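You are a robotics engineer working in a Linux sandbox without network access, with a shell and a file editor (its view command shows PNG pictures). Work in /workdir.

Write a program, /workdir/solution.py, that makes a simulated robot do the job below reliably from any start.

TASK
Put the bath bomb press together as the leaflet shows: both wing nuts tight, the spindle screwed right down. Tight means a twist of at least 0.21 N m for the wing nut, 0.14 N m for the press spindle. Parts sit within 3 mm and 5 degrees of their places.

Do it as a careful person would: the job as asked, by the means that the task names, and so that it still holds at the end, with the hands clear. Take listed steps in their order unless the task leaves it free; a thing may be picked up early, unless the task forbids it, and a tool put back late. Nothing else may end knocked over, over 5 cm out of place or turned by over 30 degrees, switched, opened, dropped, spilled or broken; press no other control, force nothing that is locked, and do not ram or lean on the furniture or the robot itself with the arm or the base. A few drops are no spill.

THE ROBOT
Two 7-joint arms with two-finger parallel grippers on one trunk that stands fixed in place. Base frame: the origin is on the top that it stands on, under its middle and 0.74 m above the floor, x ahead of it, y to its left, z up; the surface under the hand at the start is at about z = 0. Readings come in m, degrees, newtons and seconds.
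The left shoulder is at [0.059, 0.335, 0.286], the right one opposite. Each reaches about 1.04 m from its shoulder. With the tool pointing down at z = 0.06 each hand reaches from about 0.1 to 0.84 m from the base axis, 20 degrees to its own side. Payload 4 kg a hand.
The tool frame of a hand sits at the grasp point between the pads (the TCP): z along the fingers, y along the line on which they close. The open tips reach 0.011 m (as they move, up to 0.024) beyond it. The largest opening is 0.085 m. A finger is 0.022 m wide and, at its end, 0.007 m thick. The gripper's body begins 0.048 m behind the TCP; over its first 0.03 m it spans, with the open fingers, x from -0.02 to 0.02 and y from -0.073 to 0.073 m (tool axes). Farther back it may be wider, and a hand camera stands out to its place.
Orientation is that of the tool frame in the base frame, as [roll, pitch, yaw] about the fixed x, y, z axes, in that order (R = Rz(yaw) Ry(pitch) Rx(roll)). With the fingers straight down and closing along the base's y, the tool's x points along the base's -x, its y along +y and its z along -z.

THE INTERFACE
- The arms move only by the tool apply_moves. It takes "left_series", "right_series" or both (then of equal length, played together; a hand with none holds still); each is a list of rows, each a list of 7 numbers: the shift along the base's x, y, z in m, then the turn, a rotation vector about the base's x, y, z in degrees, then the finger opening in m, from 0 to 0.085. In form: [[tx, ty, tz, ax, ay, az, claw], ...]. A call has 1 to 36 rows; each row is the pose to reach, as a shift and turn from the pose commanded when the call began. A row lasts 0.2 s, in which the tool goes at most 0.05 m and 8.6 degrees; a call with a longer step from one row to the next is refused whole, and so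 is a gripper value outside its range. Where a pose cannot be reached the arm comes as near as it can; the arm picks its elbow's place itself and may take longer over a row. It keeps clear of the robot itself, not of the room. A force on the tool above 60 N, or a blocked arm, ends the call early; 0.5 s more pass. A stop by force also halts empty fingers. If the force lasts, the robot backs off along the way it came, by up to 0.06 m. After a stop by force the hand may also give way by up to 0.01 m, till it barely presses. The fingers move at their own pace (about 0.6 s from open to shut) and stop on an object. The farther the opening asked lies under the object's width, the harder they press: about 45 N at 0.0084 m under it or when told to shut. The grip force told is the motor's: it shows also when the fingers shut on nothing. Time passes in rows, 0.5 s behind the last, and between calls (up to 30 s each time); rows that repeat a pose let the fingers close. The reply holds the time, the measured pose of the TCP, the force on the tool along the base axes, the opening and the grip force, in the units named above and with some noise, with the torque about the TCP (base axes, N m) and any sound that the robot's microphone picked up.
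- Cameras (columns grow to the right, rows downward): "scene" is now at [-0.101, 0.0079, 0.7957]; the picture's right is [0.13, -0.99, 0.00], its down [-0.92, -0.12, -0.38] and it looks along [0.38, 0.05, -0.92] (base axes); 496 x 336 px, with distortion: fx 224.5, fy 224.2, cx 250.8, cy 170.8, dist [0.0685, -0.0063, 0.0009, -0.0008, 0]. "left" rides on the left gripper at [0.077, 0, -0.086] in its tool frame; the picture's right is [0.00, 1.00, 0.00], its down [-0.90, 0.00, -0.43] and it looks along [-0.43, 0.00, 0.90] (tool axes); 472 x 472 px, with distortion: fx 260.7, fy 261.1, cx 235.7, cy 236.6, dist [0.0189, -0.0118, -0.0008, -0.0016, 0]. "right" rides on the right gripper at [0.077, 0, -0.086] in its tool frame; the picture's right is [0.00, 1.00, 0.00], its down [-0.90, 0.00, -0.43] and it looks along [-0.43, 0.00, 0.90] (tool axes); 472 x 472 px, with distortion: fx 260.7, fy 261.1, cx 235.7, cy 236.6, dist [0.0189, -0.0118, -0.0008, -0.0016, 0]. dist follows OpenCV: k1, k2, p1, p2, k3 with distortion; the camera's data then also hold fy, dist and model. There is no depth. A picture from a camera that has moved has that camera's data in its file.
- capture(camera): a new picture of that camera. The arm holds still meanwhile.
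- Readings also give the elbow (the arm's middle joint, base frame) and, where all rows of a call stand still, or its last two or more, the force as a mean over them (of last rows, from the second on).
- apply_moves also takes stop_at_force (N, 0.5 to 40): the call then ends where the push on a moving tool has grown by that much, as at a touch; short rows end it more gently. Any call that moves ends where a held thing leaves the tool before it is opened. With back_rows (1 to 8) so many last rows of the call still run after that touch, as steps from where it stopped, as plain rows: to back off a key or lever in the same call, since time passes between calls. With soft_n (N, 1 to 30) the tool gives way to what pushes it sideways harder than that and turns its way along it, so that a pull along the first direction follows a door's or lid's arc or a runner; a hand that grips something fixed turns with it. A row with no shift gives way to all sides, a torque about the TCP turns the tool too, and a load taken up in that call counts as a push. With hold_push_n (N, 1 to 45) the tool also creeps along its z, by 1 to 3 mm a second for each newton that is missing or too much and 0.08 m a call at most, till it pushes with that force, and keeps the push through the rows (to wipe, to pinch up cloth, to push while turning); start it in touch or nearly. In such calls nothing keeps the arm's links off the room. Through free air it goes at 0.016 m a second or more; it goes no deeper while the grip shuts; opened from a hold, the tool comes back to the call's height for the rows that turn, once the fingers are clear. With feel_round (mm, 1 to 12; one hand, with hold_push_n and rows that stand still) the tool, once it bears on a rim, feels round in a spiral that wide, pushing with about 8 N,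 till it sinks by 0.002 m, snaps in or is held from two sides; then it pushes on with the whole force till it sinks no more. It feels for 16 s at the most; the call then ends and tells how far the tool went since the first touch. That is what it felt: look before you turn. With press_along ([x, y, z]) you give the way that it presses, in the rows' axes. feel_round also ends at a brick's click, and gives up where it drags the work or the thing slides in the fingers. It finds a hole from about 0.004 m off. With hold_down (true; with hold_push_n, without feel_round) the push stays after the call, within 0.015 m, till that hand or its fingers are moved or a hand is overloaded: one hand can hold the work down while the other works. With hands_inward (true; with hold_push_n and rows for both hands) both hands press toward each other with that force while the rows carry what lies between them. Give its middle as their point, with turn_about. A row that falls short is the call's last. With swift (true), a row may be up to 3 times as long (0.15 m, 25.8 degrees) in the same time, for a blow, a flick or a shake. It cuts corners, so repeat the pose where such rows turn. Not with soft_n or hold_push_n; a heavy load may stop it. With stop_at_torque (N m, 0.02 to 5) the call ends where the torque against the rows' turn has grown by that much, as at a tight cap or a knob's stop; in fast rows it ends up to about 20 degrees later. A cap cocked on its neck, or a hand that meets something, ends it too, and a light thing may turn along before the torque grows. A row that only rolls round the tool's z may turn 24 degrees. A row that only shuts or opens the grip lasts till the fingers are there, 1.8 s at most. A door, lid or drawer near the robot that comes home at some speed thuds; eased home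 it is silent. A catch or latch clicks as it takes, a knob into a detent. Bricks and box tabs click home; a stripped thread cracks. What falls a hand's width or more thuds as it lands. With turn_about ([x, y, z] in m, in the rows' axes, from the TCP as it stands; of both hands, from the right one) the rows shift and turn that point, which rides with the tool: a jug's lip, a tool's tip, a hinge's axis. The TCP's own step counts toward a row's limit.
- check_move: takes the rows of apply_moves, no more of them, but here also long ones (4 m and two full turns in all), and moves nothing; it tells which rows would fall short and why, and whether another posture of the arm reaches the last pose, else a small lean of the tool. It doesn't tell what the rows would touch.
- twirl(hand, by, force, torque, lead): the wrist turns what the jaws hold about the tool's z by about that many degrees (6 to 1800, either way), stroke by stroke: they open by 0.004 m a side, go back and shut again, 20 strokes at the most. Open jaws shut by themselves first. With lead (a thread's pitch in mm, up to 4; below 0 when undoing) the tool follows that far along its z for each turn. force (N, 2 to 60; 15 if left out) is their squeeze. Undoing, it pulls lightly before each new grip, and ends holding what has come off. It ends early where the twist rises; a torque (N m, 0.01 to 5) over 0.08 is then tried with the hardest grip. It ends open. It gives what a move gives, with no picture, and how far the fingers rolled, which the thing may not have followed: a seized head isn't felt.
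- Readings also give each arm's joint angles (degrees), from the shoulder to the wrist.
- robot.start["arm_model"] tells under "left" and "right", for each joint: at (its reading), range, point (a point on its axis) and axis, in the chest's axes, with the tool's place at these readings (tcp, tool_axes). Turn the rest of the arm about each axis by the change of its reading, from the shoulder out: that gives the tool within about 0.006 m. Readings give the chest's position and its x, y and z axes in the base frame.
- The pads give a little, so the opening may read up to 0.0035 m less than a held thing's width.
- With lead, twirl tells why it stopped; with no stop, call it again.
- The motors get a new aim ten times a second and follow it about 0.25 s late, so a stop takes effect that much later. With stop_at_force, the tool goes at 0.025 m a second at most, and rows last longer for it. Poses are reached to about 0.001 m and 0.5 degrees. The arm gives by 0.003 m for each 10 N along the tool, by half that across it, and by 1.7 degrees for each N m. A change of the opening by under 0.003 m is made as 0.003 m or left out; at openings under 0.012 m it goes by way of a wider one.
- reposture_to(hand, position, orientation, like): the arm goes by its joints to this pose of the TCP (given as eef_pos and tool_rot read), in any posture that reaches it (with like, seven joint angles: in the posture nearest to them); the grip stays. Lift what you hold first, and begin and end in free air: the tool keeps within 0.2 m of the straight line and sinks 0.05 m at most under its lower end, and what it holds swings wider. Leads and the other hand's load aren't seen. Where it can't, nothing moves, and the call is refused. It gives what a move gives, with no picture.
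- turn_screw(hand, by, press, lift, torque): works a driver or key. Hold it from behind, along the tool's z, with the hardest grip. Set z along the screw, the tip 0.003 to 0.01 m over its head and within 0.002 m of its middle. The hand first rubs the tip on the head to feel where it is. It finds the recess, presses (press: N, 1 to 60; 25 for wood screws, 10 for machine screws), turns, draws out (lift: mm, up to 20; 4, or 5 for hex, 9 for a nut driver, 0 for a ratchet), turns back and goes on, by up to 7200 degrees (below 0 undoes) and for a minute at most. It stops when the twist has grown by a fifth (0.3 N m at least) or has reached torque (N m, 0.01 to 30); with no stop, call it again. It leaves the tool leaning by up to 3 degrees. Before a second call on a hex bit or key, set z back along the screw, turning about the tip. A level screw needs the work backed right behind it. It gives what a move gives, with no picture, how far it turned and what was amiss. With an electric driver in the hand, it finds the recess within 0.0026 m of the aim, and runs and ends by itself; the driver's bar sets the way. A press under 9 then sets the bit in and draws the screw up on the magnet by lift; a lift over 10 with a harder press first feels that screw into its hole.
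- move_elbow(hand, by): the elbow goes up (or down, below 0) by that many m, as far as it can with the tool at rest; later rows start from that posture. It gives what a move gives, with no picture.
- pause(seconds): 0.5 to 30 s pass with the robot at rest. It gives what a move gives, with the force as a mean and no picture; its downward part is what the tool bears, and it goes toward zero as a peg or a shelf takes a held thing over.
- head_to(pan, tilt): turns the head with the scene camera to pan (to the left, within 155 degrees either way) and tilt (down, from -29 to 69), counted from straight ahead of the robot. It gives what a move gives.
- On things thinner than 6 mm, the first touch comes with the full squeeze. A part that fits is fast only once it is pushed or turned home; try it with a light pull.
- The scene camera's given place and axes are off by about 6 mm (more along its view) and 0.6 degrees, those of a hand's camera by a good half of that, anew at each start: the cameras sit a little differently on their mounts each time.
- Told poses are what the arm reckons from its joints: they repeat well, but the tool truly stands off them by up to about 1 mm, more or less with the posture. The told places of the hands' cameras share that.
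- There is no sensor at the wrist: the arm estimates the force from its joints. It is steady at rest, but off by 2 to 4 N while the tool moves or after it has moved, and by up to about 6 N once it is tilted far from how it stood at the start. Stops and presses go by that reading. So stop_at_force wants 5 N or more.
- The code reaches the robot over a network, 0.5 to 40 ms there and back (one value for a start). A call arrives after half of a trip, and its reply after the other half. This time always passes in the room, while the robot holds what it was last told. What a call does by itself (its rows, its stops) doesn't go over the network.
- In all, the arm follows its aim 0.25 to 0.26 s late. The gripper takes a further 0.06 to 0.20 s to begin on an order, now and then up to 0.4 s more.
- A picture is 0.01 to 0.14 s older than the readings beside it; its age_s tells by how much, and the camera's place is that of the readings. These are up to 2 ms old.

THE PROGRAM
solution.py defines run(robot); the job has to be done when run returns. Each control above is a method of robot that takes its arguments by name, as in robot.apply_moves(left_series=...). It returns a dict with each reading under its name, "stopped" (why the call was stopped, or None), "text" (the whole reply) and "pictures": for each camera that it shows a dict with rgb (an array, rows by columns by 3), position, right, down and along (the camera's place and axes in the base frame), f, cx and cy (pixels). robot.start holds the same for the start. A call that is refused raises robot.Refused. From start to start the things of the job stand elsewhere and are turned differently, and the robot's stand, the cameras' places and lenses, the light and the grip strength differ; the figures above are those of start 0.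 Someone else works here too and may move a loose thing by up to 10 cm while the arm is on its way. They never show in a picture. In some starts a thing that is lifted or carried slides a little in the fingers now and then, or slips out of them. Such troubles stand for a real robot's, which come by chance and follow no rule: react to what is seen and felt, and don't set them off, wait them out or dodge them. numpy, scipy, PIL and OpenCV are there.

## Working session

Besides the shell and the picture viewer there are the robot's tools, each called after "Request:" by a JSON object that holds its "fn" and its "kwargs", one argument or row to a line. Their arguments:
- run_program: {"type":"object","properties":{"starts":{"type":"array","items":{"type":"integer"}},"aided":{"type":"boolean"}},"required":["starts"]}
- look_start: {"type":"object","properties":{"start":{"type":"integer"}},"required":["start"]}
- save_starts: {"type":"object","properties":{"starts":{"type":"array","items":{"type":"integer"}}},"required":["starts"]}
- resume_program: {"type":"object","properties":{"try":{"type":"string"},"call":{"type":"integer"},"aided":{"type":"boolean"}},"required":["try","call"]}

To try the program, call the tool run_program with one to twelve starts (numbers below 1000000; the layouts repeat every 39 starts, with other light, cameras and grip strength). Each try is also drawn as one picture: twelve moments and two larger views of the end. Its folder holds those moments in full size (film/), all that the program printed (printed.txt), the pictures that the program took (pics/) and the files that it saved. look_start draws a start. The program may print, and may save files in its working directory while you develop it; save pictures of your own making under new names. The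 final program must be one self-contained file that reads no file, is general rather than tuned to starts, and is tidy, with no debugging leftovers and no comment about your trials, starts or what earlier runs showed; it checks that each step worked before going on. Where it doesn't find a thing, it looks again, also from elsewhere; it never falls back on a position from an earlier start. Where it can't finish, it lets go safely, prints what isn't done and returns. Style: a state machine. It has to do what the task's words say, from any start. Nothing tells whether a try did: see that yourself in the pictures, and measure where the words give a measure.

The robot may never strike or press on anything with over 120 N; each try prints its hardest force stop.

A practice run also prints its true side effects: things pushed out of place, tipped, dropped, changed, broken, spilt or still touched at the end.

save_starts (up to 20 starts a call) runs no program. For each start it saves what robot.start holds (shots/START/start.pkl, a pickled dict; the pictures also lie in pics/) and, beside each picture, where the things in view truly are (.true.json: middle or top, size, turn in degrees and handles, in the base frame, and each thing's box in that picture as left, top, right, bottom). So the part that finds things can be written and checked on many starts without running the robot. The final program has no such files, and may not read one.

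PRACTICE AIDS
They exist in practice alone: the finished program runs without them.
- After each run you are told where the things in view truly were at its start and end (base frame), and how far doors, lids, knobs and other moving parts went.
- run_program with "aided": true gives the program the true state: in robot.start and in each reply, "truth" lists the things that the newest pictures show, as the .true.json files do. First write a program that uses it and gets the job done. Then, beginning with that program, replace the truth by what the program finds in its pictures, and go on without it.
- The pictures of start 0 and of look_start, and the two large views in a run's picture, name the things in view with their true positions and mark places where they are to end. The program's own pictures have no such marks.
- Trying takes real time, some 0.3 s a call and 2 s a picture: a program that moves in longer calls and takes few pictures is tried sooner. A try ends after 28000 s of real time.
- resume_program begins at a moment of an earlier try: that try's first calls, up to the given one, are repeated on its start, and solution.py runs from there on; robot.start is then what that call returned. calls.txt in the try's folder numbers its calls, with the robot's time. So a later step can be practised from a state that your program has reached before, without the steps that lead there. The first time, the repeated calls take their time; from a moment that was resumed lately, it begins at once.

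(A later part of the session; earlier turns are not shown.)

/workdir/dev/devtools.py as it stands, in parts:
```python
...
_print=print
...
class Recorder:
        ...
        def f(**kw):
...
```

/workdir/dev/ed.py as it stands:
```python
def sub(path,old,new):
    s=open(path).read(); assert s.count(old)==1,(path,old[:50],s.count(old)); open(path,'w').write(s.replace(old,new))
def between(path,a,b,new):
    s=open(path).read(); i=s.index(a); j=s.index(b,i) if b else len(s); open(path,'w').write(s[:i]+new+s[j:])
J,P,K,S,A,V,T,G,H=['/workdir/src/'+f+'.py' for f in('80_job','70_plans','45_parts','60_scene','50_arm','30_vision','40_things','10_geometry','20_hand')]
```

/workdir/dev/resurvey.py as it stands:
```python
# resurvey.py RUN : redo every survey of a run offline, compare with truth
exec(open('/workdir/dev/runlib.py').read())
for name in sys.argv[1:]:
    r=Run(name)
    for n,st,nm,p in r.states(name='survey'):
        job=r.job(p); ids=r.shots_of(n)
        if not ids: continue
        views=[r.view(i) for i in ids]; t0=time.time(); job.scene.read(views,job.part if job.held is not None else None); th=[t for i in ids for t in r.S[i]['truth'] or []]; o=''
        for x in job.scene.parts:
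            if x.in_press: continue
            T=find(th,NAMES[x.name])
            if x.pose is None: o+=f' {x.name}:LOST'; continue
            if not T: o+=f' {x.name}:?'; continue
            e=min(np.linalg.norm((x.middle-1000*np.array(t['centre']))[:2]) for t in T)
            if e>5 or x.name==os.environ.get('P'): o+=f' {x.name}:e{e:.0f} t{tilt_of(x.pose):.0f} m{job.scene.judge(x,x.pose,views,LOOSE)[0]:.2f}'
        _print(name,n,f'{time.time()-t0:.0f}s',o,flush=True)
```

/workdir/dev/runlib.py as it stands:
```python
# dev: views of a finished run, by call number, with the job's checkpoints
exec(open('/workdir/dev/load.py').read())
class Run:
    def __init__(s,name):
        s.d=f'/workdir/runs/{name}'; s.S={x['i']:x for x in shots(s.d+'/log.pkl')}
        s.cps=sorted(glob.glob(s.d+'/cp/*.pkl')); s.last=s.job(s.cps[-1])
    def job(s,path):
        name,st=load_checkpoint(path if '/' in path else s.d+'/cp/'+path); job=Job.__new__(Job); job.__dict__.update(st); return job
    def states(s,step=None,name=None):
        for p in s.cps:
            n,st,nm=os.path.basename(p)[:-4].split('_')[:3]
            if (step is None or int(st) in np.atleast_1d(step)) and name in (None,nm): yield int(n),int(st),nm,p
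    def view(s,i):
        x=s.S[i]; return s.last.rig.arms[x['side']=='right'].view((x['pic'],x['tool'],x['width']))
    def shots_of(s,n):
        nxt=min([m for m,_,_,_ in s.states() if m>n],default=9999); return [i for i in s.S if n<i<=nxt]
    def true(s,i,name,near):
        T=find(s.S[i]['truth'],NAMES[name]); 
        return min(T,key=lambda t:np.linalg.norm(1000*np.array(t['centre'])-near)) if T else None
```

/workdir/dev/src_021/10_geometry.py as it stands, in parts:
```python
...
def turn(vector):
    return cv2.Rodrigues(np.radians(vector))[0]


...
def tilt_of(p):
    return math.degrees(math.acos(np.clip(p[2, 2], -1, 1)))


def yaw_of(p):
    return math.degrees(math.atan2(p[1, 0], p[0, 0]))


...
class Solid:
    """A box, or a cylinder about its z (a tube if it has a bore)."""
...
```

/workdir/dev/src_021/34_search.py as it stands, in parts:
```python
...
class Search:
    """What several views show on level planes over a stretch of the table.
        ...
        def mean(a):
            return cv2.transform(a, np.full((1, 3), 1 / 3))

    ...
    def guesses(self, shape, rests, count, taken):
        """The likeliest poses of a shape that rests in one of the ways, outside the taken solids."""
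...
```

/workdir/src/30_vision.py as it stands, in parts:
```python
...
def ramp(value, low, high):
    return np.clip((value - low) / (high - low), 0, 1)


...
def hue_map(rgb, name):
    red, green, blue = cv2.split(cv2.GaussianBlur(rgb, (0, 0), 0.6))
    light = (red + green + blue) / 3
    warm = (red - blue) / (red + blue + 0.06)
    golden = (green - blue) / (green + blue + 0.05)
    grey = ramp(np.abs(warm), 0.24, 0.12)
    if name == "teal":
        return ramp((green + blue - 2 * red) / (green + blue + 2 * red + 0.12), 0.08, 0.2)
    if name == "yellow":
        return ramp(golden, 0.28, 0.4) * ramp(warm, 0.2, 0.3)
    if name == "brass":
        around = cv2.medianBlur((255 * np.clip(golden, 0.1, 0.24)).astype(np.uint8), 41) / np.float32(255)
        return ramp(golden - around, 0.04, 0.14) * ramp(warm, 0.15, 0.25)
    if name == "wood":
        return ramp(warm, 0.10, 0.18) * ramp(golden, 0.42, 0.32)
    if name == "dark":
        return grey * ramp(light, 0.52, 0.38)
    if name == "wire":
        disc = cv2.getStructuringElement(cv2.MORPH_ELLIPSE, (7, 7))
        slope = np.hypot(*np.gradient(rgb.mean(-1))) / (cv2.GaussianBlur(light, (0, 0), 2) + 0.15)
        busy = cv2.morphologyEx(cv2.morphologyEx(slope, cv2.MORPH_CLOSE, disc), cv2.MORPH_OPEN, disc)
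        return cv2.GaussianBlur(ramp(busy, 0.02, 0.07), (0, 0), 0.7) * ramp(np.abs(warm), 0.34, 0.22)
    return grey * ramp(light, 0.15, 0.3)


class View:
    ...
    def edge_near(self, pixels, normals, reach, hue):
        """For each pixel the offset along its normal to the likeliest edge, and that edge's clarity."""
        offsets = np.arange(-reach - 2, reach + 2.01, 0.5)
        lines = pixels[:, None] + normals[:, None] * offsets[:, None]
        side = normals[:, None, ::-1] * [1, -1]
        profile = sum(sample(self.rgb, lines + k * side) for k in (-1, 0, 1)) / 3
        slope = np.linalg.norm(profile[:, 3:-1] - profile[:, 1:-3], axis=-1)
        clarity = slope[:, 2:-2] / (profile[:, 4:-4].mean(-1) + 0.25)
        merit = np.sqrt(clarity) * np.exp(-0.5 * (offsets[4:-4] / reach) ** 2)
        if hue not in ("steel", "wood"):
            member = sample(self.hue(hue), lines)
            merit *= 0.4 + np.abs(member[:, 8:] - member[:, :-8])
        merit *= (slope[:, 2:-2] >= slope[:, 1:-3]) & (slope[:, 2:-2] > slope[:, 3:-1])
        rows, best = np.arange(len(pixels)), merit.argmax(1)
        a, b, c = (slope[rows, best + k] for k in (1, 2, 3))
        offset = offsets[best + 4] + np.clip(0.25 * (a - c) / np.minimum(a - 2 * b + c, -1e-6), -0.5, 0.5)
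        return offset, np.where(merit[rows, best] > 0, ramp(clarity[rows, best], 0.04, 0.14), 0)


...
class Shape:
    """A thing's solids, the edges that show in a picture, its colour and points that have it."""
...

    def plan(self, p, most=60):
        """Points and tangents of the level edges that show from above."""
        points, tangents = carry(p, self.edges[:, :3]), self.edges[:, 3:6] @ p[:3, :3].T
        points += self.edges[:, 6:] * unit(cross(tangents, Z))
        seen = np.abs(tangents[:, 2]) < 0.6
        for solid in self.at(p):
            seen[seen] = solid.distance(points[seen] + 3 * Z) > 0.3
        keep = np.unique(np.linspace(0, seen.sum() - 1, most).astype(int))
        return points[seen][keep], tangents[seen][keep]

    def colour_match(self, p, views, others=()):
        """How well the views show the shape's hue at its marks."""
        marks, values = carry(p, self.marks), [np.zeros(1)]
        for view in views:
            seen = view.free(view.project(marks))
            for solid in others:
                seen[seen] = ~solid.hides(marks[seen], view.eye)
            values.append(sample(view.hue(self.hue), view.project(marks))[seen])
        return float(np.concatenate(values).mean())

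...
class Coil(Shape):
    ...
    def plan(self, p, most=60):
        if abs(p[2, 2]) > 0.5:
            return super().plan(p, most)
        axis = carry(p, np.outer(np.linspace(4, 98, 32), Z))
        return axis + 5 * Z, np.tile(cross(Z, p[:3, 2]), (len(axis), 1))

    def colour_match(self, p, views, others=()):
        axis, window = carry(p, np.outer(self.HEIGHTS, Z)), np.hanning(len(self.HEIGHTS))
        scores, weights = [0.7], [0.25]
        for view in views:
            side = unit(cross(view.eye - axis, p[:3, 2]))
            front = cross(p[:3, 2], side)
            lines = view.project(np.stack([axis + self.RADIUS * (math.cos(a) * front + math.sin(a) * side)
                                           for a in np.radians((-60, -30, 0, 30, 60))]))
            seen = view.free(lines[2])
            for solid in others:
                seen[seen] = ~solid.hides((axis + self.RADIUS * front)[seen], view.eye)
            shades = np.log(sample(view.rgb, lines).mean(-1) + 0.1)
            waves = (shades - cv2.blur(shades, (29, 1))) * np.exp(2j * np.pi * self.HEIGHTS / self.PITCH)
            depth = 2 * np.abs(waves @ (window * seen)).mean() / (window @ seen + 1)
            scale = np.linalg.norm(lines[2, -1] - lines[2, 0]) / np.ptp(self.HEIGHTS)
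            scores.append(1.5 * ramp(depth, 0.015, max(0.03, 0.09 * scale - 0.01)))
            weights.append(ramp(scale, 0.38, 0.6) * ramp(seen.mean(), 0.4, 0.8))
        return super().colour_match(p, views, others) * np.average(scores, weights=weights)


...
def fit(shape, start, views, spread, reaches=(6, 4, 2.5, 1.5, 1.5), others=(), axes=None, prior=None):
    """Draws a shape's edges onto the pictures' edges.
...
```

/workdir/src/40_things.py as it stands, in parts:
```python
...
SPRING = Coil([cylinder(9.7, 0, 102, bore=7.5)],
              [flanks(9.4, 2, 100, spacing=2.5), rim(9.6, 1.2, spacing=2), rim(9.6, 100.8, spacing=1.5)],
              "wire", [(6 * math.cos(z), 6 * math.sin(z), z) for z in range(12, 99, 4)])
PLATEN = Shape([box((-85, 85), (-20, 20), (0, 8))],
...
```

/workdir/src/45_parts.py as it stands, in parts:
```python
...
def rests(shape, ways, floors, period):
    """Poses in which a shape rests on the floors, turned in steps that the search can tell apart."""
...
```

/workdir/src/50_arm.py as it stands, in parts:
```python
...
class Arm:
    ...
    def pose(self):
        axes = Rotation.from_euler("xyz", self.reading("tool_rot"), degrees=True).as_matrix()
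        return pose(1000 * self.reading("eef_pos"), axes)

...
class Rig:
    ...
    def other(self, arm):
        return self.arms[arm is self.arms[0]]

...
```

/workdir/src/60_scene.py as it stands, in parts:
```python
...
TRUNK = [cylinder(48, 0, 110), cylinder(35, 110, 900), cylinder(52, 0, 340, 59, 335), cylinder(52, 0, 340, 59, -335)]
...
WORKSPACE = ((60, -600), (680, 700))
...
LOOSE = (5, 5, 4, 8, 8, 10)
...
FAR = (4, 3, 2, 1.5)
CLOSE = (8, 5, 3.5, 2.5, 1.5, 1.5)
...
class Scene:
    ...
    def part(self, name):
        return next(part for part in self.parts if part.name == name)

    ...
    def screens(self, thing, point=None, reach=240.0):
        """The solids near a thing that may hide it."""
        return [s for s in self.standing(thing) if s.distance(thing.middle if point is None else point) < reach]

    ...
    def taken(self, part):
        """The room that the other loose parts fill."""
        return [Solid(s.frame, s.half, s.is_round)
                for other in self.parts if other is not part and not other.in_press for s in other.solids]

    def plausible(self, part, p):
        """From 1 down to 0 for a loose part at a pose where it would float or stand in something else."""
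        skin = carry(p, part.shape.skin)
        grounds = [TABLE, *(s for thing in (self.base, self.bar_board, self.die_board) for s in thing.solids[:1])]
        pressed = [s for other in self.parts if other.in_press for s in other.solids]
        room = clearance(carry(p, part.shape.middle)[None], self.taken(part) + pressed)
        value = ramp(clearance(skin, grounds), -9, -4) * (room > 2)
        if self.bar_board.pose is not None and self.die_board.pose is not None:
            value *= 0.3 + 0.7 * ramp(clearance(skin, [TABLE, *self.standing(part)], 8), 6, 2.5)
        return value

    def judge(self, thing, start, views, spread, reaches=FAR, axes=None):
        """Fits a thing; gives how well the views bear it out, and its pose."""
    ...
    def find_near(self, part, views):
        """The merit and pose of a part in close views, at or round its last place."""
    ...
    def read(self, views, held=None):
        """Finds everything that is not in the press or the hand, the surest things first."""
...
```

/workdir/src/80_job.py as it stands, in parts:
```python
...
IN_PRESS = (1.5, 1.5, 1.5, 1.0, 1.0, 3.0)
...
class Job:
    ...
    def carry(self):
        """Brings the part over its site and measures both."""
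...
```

View /tmp/m.jpg

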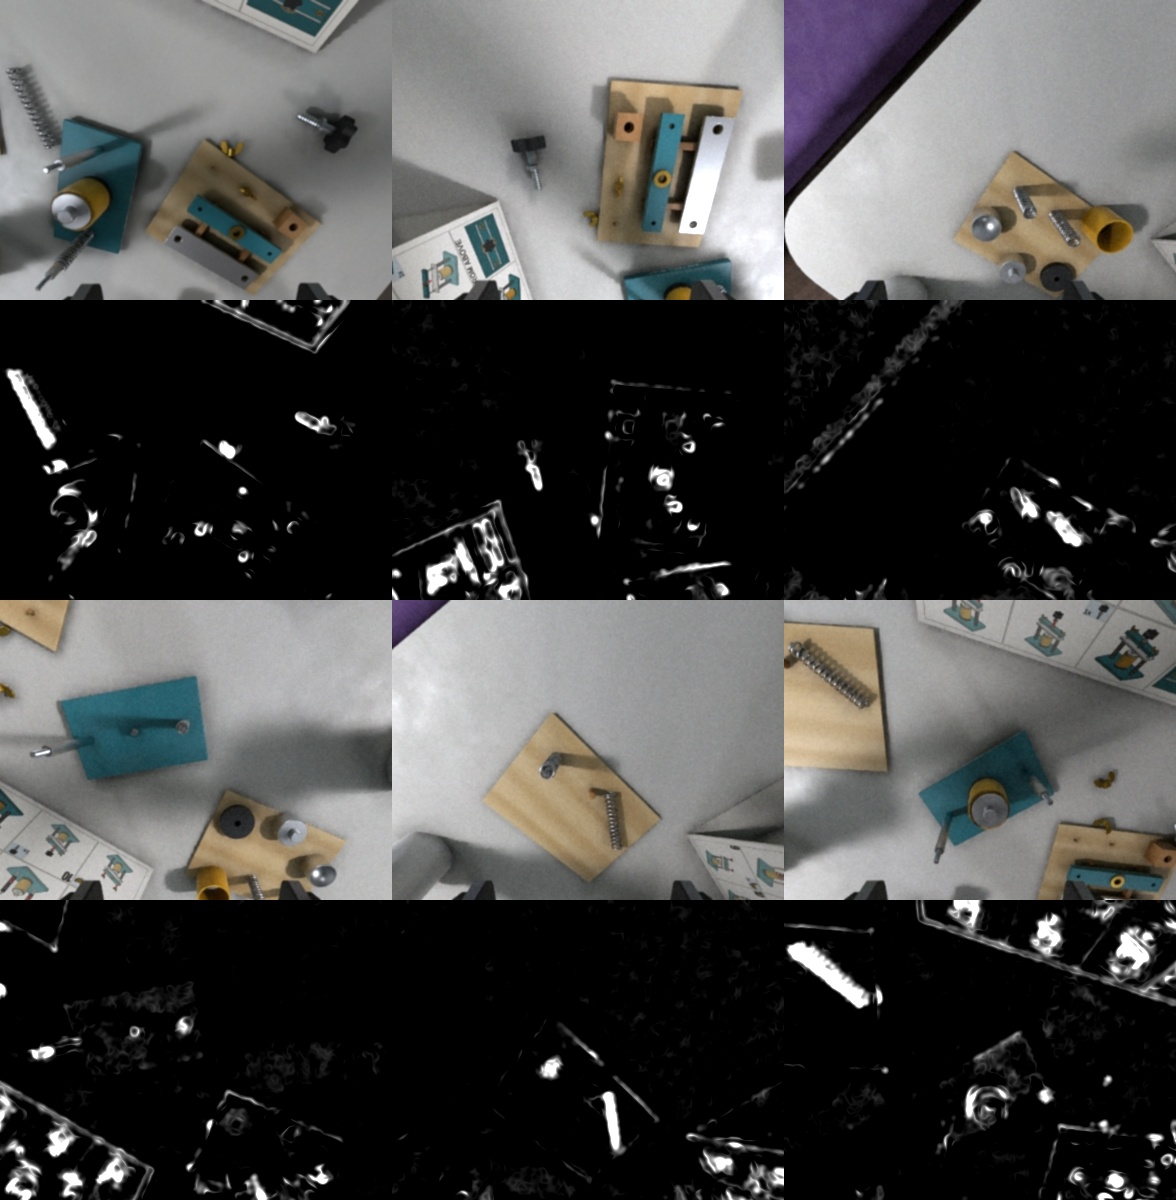

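```bash
cd /workdir; cat > /tmp/e.py <<'E'
exec(open('/workdir/dev/ed.py').read())
between(V,"        slope = np.hypot(*np.gradient(rgb.mean(-1)))","    return grey * ramp(light, 0.15, 0.3)",'''        ridges = [cv2.GaussianBlur(cv2.morphologyEx(rgb.mean(-1), kind, disc), (0, 0), 2.2)
                  for kind in (cv2.MORPH_TOPHAT, cv2.MORPH_BLACKHAT)]
        return ramp(np.minimum(*ridges) / (cv2.GaussianBlur(light, (0, 0), 2) + 0.5), 0.007, 0.028)
''')
sub(V,'if hue not in ("steel", "wood"):','if hue not in ("steel", "wood", "wire"):')
E
python3 /tmp/e.py; cat > dev/relook.py <<'E'
# relook.py PART RUN... : redo locate/verify fits offline against truth
exec(open('/workdir/dev/runlib.py').read())
for name in sys.argv[2:]:
    r=Run(name); o=''
    for n,st,nm,p in r.states():
        if nm not in('locate','verify'): continue
        job=r.job(p); ids=r.shots_of(n)[:2]; part=job.part
        if part.name!=sys.argv[1] or len(ids)<2: continue
        views=[r.view(i) for i in ids]; t=r.true(ids[-1],part.name,part.middle)
        if t is None or np.linalg.norm(part.middle-1000*np.array(t['centre']))>40: continue
        if nm=='locate': m,q=job.scene.find_near(part,views)
        else: part.in_press=True; m,q=job.scene.judge(part,part.pose,views,IN_PRESS,CLOSE[1:])
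        e=carry(q,part.shape.middle)-1000*np.array(t['centre']); o+=f" {nm[0]}{n}:{m:.2f}/{np.hypot(*e[:2]):.1f},{e[2]:.0f}/t{tilt_of(q)-t['tilt']:.0f}"
    _print(name,o,flush=True)
E
export P=spring; (python3 dev/resurvey.py 024_start2 024_start0 024_start1 024_start5 > /tmp/o1 & (python3 dev/resurvey.py 024_start19; python3 dev/relook.py spring 024_start{0,1,2,5,13,19} 021_start{1,2,10,16}) > /tmp/o2; wait); cat /tmp/o1 /tmp/o2
```

```text
024_start2 0 27s  spring:e2 t1 m0.64 spring:e1 t1 m0.42
024_start2 255 24s  spring:e25 t89 m0.36
024_start2 318 26s  spring:e2 t1 m0.23
024_start2 376 23s  spring:LOST
024_start2 425 22s  spring:e8 t89 m0.49
024_start2 501 21s  spring:e0 t1 m0.20
024_start2 573 23s  spring:LOST
024_start0 0 30s  spring:e1 t1 m0.45 spring:e1 t0 m0.43
024_start0 127 34s  spring:e1 t1 m0.65 spring:e2 t1 m0.65
024_start1 0 32s  spring:LOST spring:LOST
024_start1 95 37s  spring:e1 t1 m0.42 spring:e0 t1 m0.25
024_start5 0 26s  spring:e1 t0 m0.69 spring:e1 t0 m0.58
024_start19 0 31s  spring:e1 t3 m0.35 spring:e1 t2 m0.31
024_start19 191 27s  spring:e2 t0 m0.59 spring:e12 t85 m0.50
024_start19 281 27s  spring:e1 t1 m0.52 spring:e29 t89 m0.33
024_start19 421 21s  spring:e1 t1 m0.28
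024_start19 472 21s  spring:e12 t86 m0.40
024_start19 543 24s  spring:e0 t1 m0.37
024_start19 592 26s  spring:e0 t0 m0.29
024_start19 641 28s  spring:e11 t88 m0.30
024_start19 698 31s  spring:e1 t1 m0.27
024_start19 754 23s  spring:e1 t0 m0.30
024_start0  l241:1.13/0.5,-0/t0 v270:0.84/0.6,-1/t1 l276:1.10/0.4,-0/t0 v303:0.94/0.3,1/t0
024_start1  l267:0.81/0.3,0/t0 v294:0.60/0.5,-1/t0 l300:0.49/0.5,0/t0 v332:0.36/0.5,1/t1
024_start2  l201:1.01/0.2,0/t0 v230:0.84/0.5,-1/t0 l236:0.80/0.4,-0/t0
024_start5  l188:0.92/0.3,-0/t0 v214:0.81/0.5,-1/t1 l220:0.92/1.3,0/t0 v246:0.75/0.4,0/t1
024_start13  l167:1.01/0.9,-0/t0 v197:0.61/0.8,3/t0 l203:1.02/0.8,-0/t0 v228:0.82/1.1,0/t0
024_start19  l171:0.94/0.3,0/t0 l321:0.97/0.4,-0/t0 v347:0.94/0.6,0/t0 l353:0.39/9.8,1/t-0 l374:0.33/2.9,-1/t-0 l405:0.49/1.6,-1/t-0 l738:0.37/3.0,-0/t5
021_start1  l176:0.87/0.7,0/t0 v203:0.74/0.8,1/t0 l209:0.55/0.5,0/t0 l270:0.50/0.4,0/t0 v295:0.31/1.0,-1/t0
021_start2  l170:0.86/0.6,-0/t0 v201:0.95/0.2,-2/t0 l207:1.00/0.4,-0/t0 v237:0.68/1.2,-1/t0
021_start10  l260:0.88/0.1,-0/t0 v292:0.98/0.9,2/t0 l298:0.81/0.6,-0/t0 v325:0.77/0.2,0/t1
021_start16  l171:0.93/0.5,-0/t0 v202:0.73/0.8,-2/t0 l208:1.05/0.7,0/t0 v237:0.68/0.5,-2/t0 l243:0.68/0.1,-1/t0 v273:0.71/0.4,-3/t0
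```

```bash
cd /workdir; cat > /tmp/a.py <<'E'
exec(open('/workdir/dev/runlib.py').read())
T=[]
for name,n,c,yaw,tilt in (('024_start1',0,(265,279,59),0,0),('024_start1',0,(268,354,59),0,0),('024_start2',255,(336,239,10),126,90),('024_start2',376,(336,239,10),126,90),('024_start2',573,(336,239,10),126,90),('024_start19',281,(388,223,17),-20,90),('024_start19',592,(512,380,10),-16,90)):
    r=Run(name); nxt=[p for m,st,nm,p in r.states() if m>n][0]; job=r.job(nxt); views=[r.view(i) for i in r.shots_of(n)]; sc=job.scene
    for part in [x for x in sc.parts if x.name=='spring' and not x.in_press]: part.pose=None
    R=turn(Z*yaw)@turn(X*tilt); p=pose(np.array(c)-R@SPRING.middle,R); ot=sc.screens(part,np.array(c)); f=fit(SPRING,p,views,LOOSE,FAR,ot); h=Shape.colour_match(SPRING,f.pose,views,ot)
    _print(name,n,'true',round(f.support,2),'hue',round(h,2),'coil',round(SPRING.colour_match(f.pose,views,ot)/h,2),round(sc.plausible(part,f.pose),2),carry(f.pose,SPRING.middle).round())
    if tilt:
      S_=Search(views,*WORKSPACE,TRUNK+sc.leaflet.solids)
      for g in S_.guesses(SPRING,rests(SPRING,[(90,0)],(0.,8.),0),3,[*TRUNK,*sc.leaflet.solids,*sc.taken(part)]):
        m,q=sc.judge(part,g,views,LOOSE); _print('   ',carry(g,SPRING.middle).round(),round(yaw_of(g)),round(m,2),carry(q,SPRING.middle).round(),round(SPRING.colour_match(q,views,sc.screens(part,q[:3,3])),2))
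E
python3 /tmp/a.py
```

```text
024_start1 0 true 0.42 hue 0.57 coil 0.52 1.0 [266. 278.  60.]
024_start1 0 true 0.45 hue 0.55 coil 0.23 1.0 [268. 354.  60.]
024_start2 255 true 0.51 hue 0.96 coil 1.45 1.0 [336. 239.   9.]
    [265. -91.  18.] 70 0.0 [255. -86.   9.] 0.04
    [259. -65.  10.] 20 0.06 [259. -60.   7.] 0.31
    [355. 253.  10.] -60 0.41 [356. 253.  10.] 1.13
024_start2 376 true 0.55 hue 0.93 coil 1.46 1.0 [336. 239.   8.]
    [269. -94.  18.] 60 0.0 [264. -95.  19.] 0.01
    [177. 143.  10.] 110 0.0 [181. 142.  10.] 0.03
    [163. 129.  18.] -60 0.0 [163. 127.  17.] 0.04
024_start2 573 true 0.55 hue 0.96 coil 1.46 1.0 [336. 239.   8.]
    [185. 143.  18.] 100 0.0 [186. 141.  20.] 0.11
    [171. 137.  18.] -60 0.0 [174. 136.  16.] 0.06
    [269. -95.  18.] 70 0.0 [274. -96.  18.] 0.02
024_start19 281 true 0.47 hue 0.97 coil 1.46 1.0 [389. 224.  14.]
    [375. 197.  18.] 160 0.41 [379. 195.  12.] 1.14
    [383. 217.  10.] 160 0.36 [386. 218.   6.] 1.42
    [375. 177.  10.] 170 0.17 [375. 176.   9.] 0.75
024_start19 592 true 0.54 hue 0.94 coil 1.36 1.0 [514. 381.   7.]
    [ 243. -303.   18.] -80 0.0 [ 243. -305.   20.] 0.06
    [ 317. -356.   18.] 90 0.03 [ 312. -356.   16.] 0.1
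    [ 223. -307.   18.] -80 0.02 [ 223. -310.   18.] 0.14
```

```bash
cd /workdir; cat > /tmp/e.py <<'E'
exec(open('/workdir/dev/ed.py').read())
between(V,"    def plan(self, p, most=60):\n        if abs(p[2, 2])","    def colour_match(self, p, views, others=()):\n        axis, window","")
sub(V,"ramp(scale, 0.38, 0.6)","ramp(scale, 0.45, 0.8)")
sub(T,"for z in range(12, 99, 4)]","for z in range(1, 102, 4)]")
sub(S,"pressed = [s for other in self.parts if other.in_press for s in other.solids]","pressed = [Solid(s.frame, s.half, s.is_round) for other in self.parts if other.in_press for s in other.solids]")
E
python3 /tmp/e.py; python3 /tmp/a.py; cat > /tmp/b.py <<'E'
exec(open('/workdir/dev/runlib.py').read())
r=Run('024_start19')
for n in (353,374,405):
    job=r.job([p for m,st,nm,p in r.states(name='locate') if m==n][0]); ids=r.shots_of(n)[:2]; views=[r.view(i) for i in ids]; part=job.part; t=r.true(ids[-1],'spring',part.middle)
    R=turn(Z*t['yaw'])@turn(X*90); c=1000*np.array(t['centre']); o=''
    for s in range(-16,17,4):
        m,q=job.scene.judge(part,pose(c-R@SPRING.middle+R[:,2]*s,R),views,LOOSE,CLOSE); e=R.T@(carry(q,SPRING.middle)-c); o+=f' {m:.2f}@{e[2]:.0f},{e[0]:.0f}'
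    _print(n,o)
E
python3 /tmp/b.py
```

```text
024_start1 0 true 0.42 hue 0.57 coil 0.7 1.0 [266. 278.  60.]
024_start1 0 true 0.45 hue 0.55 coil 0.61 1.0 [268. 354.  60.]
024_start2 255 true 0.51 hue 0.92 coil 1.45 1.0 [336. 239.   9.]
    [340. 236.  10.] -50 0.38 [338. 236.   9.] 1.02
    [228. 136.  18.] 90 0.0 [228. 136.  23.] 0.16
    [300. 212.  10.] -50 0.06 [302. 212.   6.] 0.72
024_start2 376 true 0.55 hue 0.91 coil 1.42 1.0 [336. 239.   8.]
    [340. 236.  10.] 120 0.28 [338. 237.   5.] 1.04
    [ 456. -132.   18.] 0 0.0 [ 458. -132.   19.] 0.02
    [224. 140.  18.] 90 0.0 [224. 139.  23.] 0.19
024_start2 573 true 0.55 hue 0.93 coil 1.42 1.0 [336. 239.   8.]
    [340. 236.  10.] 130 0.39 [339. 236.   9.] 1.04
    [ 456. -144.   10.] -10 0.01 [ 456. -138.   10.] 0.09
    [320. 240.  10.] 170 0.01 [321. 244.   3.] 0.15
024_start19 281 true 0.47 hue 0.96 coil 1.44 1.0 [389. 224.  14.]
    [388. 220.  18.] -20 0.65 [389. 223.  14.] 1.39
    [376. 204.  10.] 10 0.13 [378. 204.   9.] 0.64
    [ 336. -372.   18.] -100 0.02 [ 336. -369.   11.] 0.13
024_start19 592 true 0.54 hue 0.92 coil 1.33 1.0 [514. 381.   7.]
    [512. 380.  10.] 160 0.68 [514. 381.   7.] 1.24
    [372. -64.  18.] -40 0.0 [371. -65.  15.] 0.04
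    [ 336. -372.   10.] 80 0.01 [ 335. -372.    5.] 0.15
353  0.36@-16,-0 0.35@-12,-0 0.50@-7,-1 0.55@-4,-1 0.54@-1,-0 0.50@2,-1 0.38@8,-0 0.34@12,2 0.35@15,-0
374  0.32@-16,1 0.32@-12,1 0.38@-7,1 0.40@-2,0 0.47@0,-0 0.00@2,-0 0.35@7,0 0.32@11,0 0.27@15,-0
405  0.31@-16,-1 0.32@-12,-1 0.33@-10,-1 0.22@-1,-1 0.47@1,-1 0.25@3,-0 0.00@8,-0 0.30@11,-1 0.24@18,-1
```

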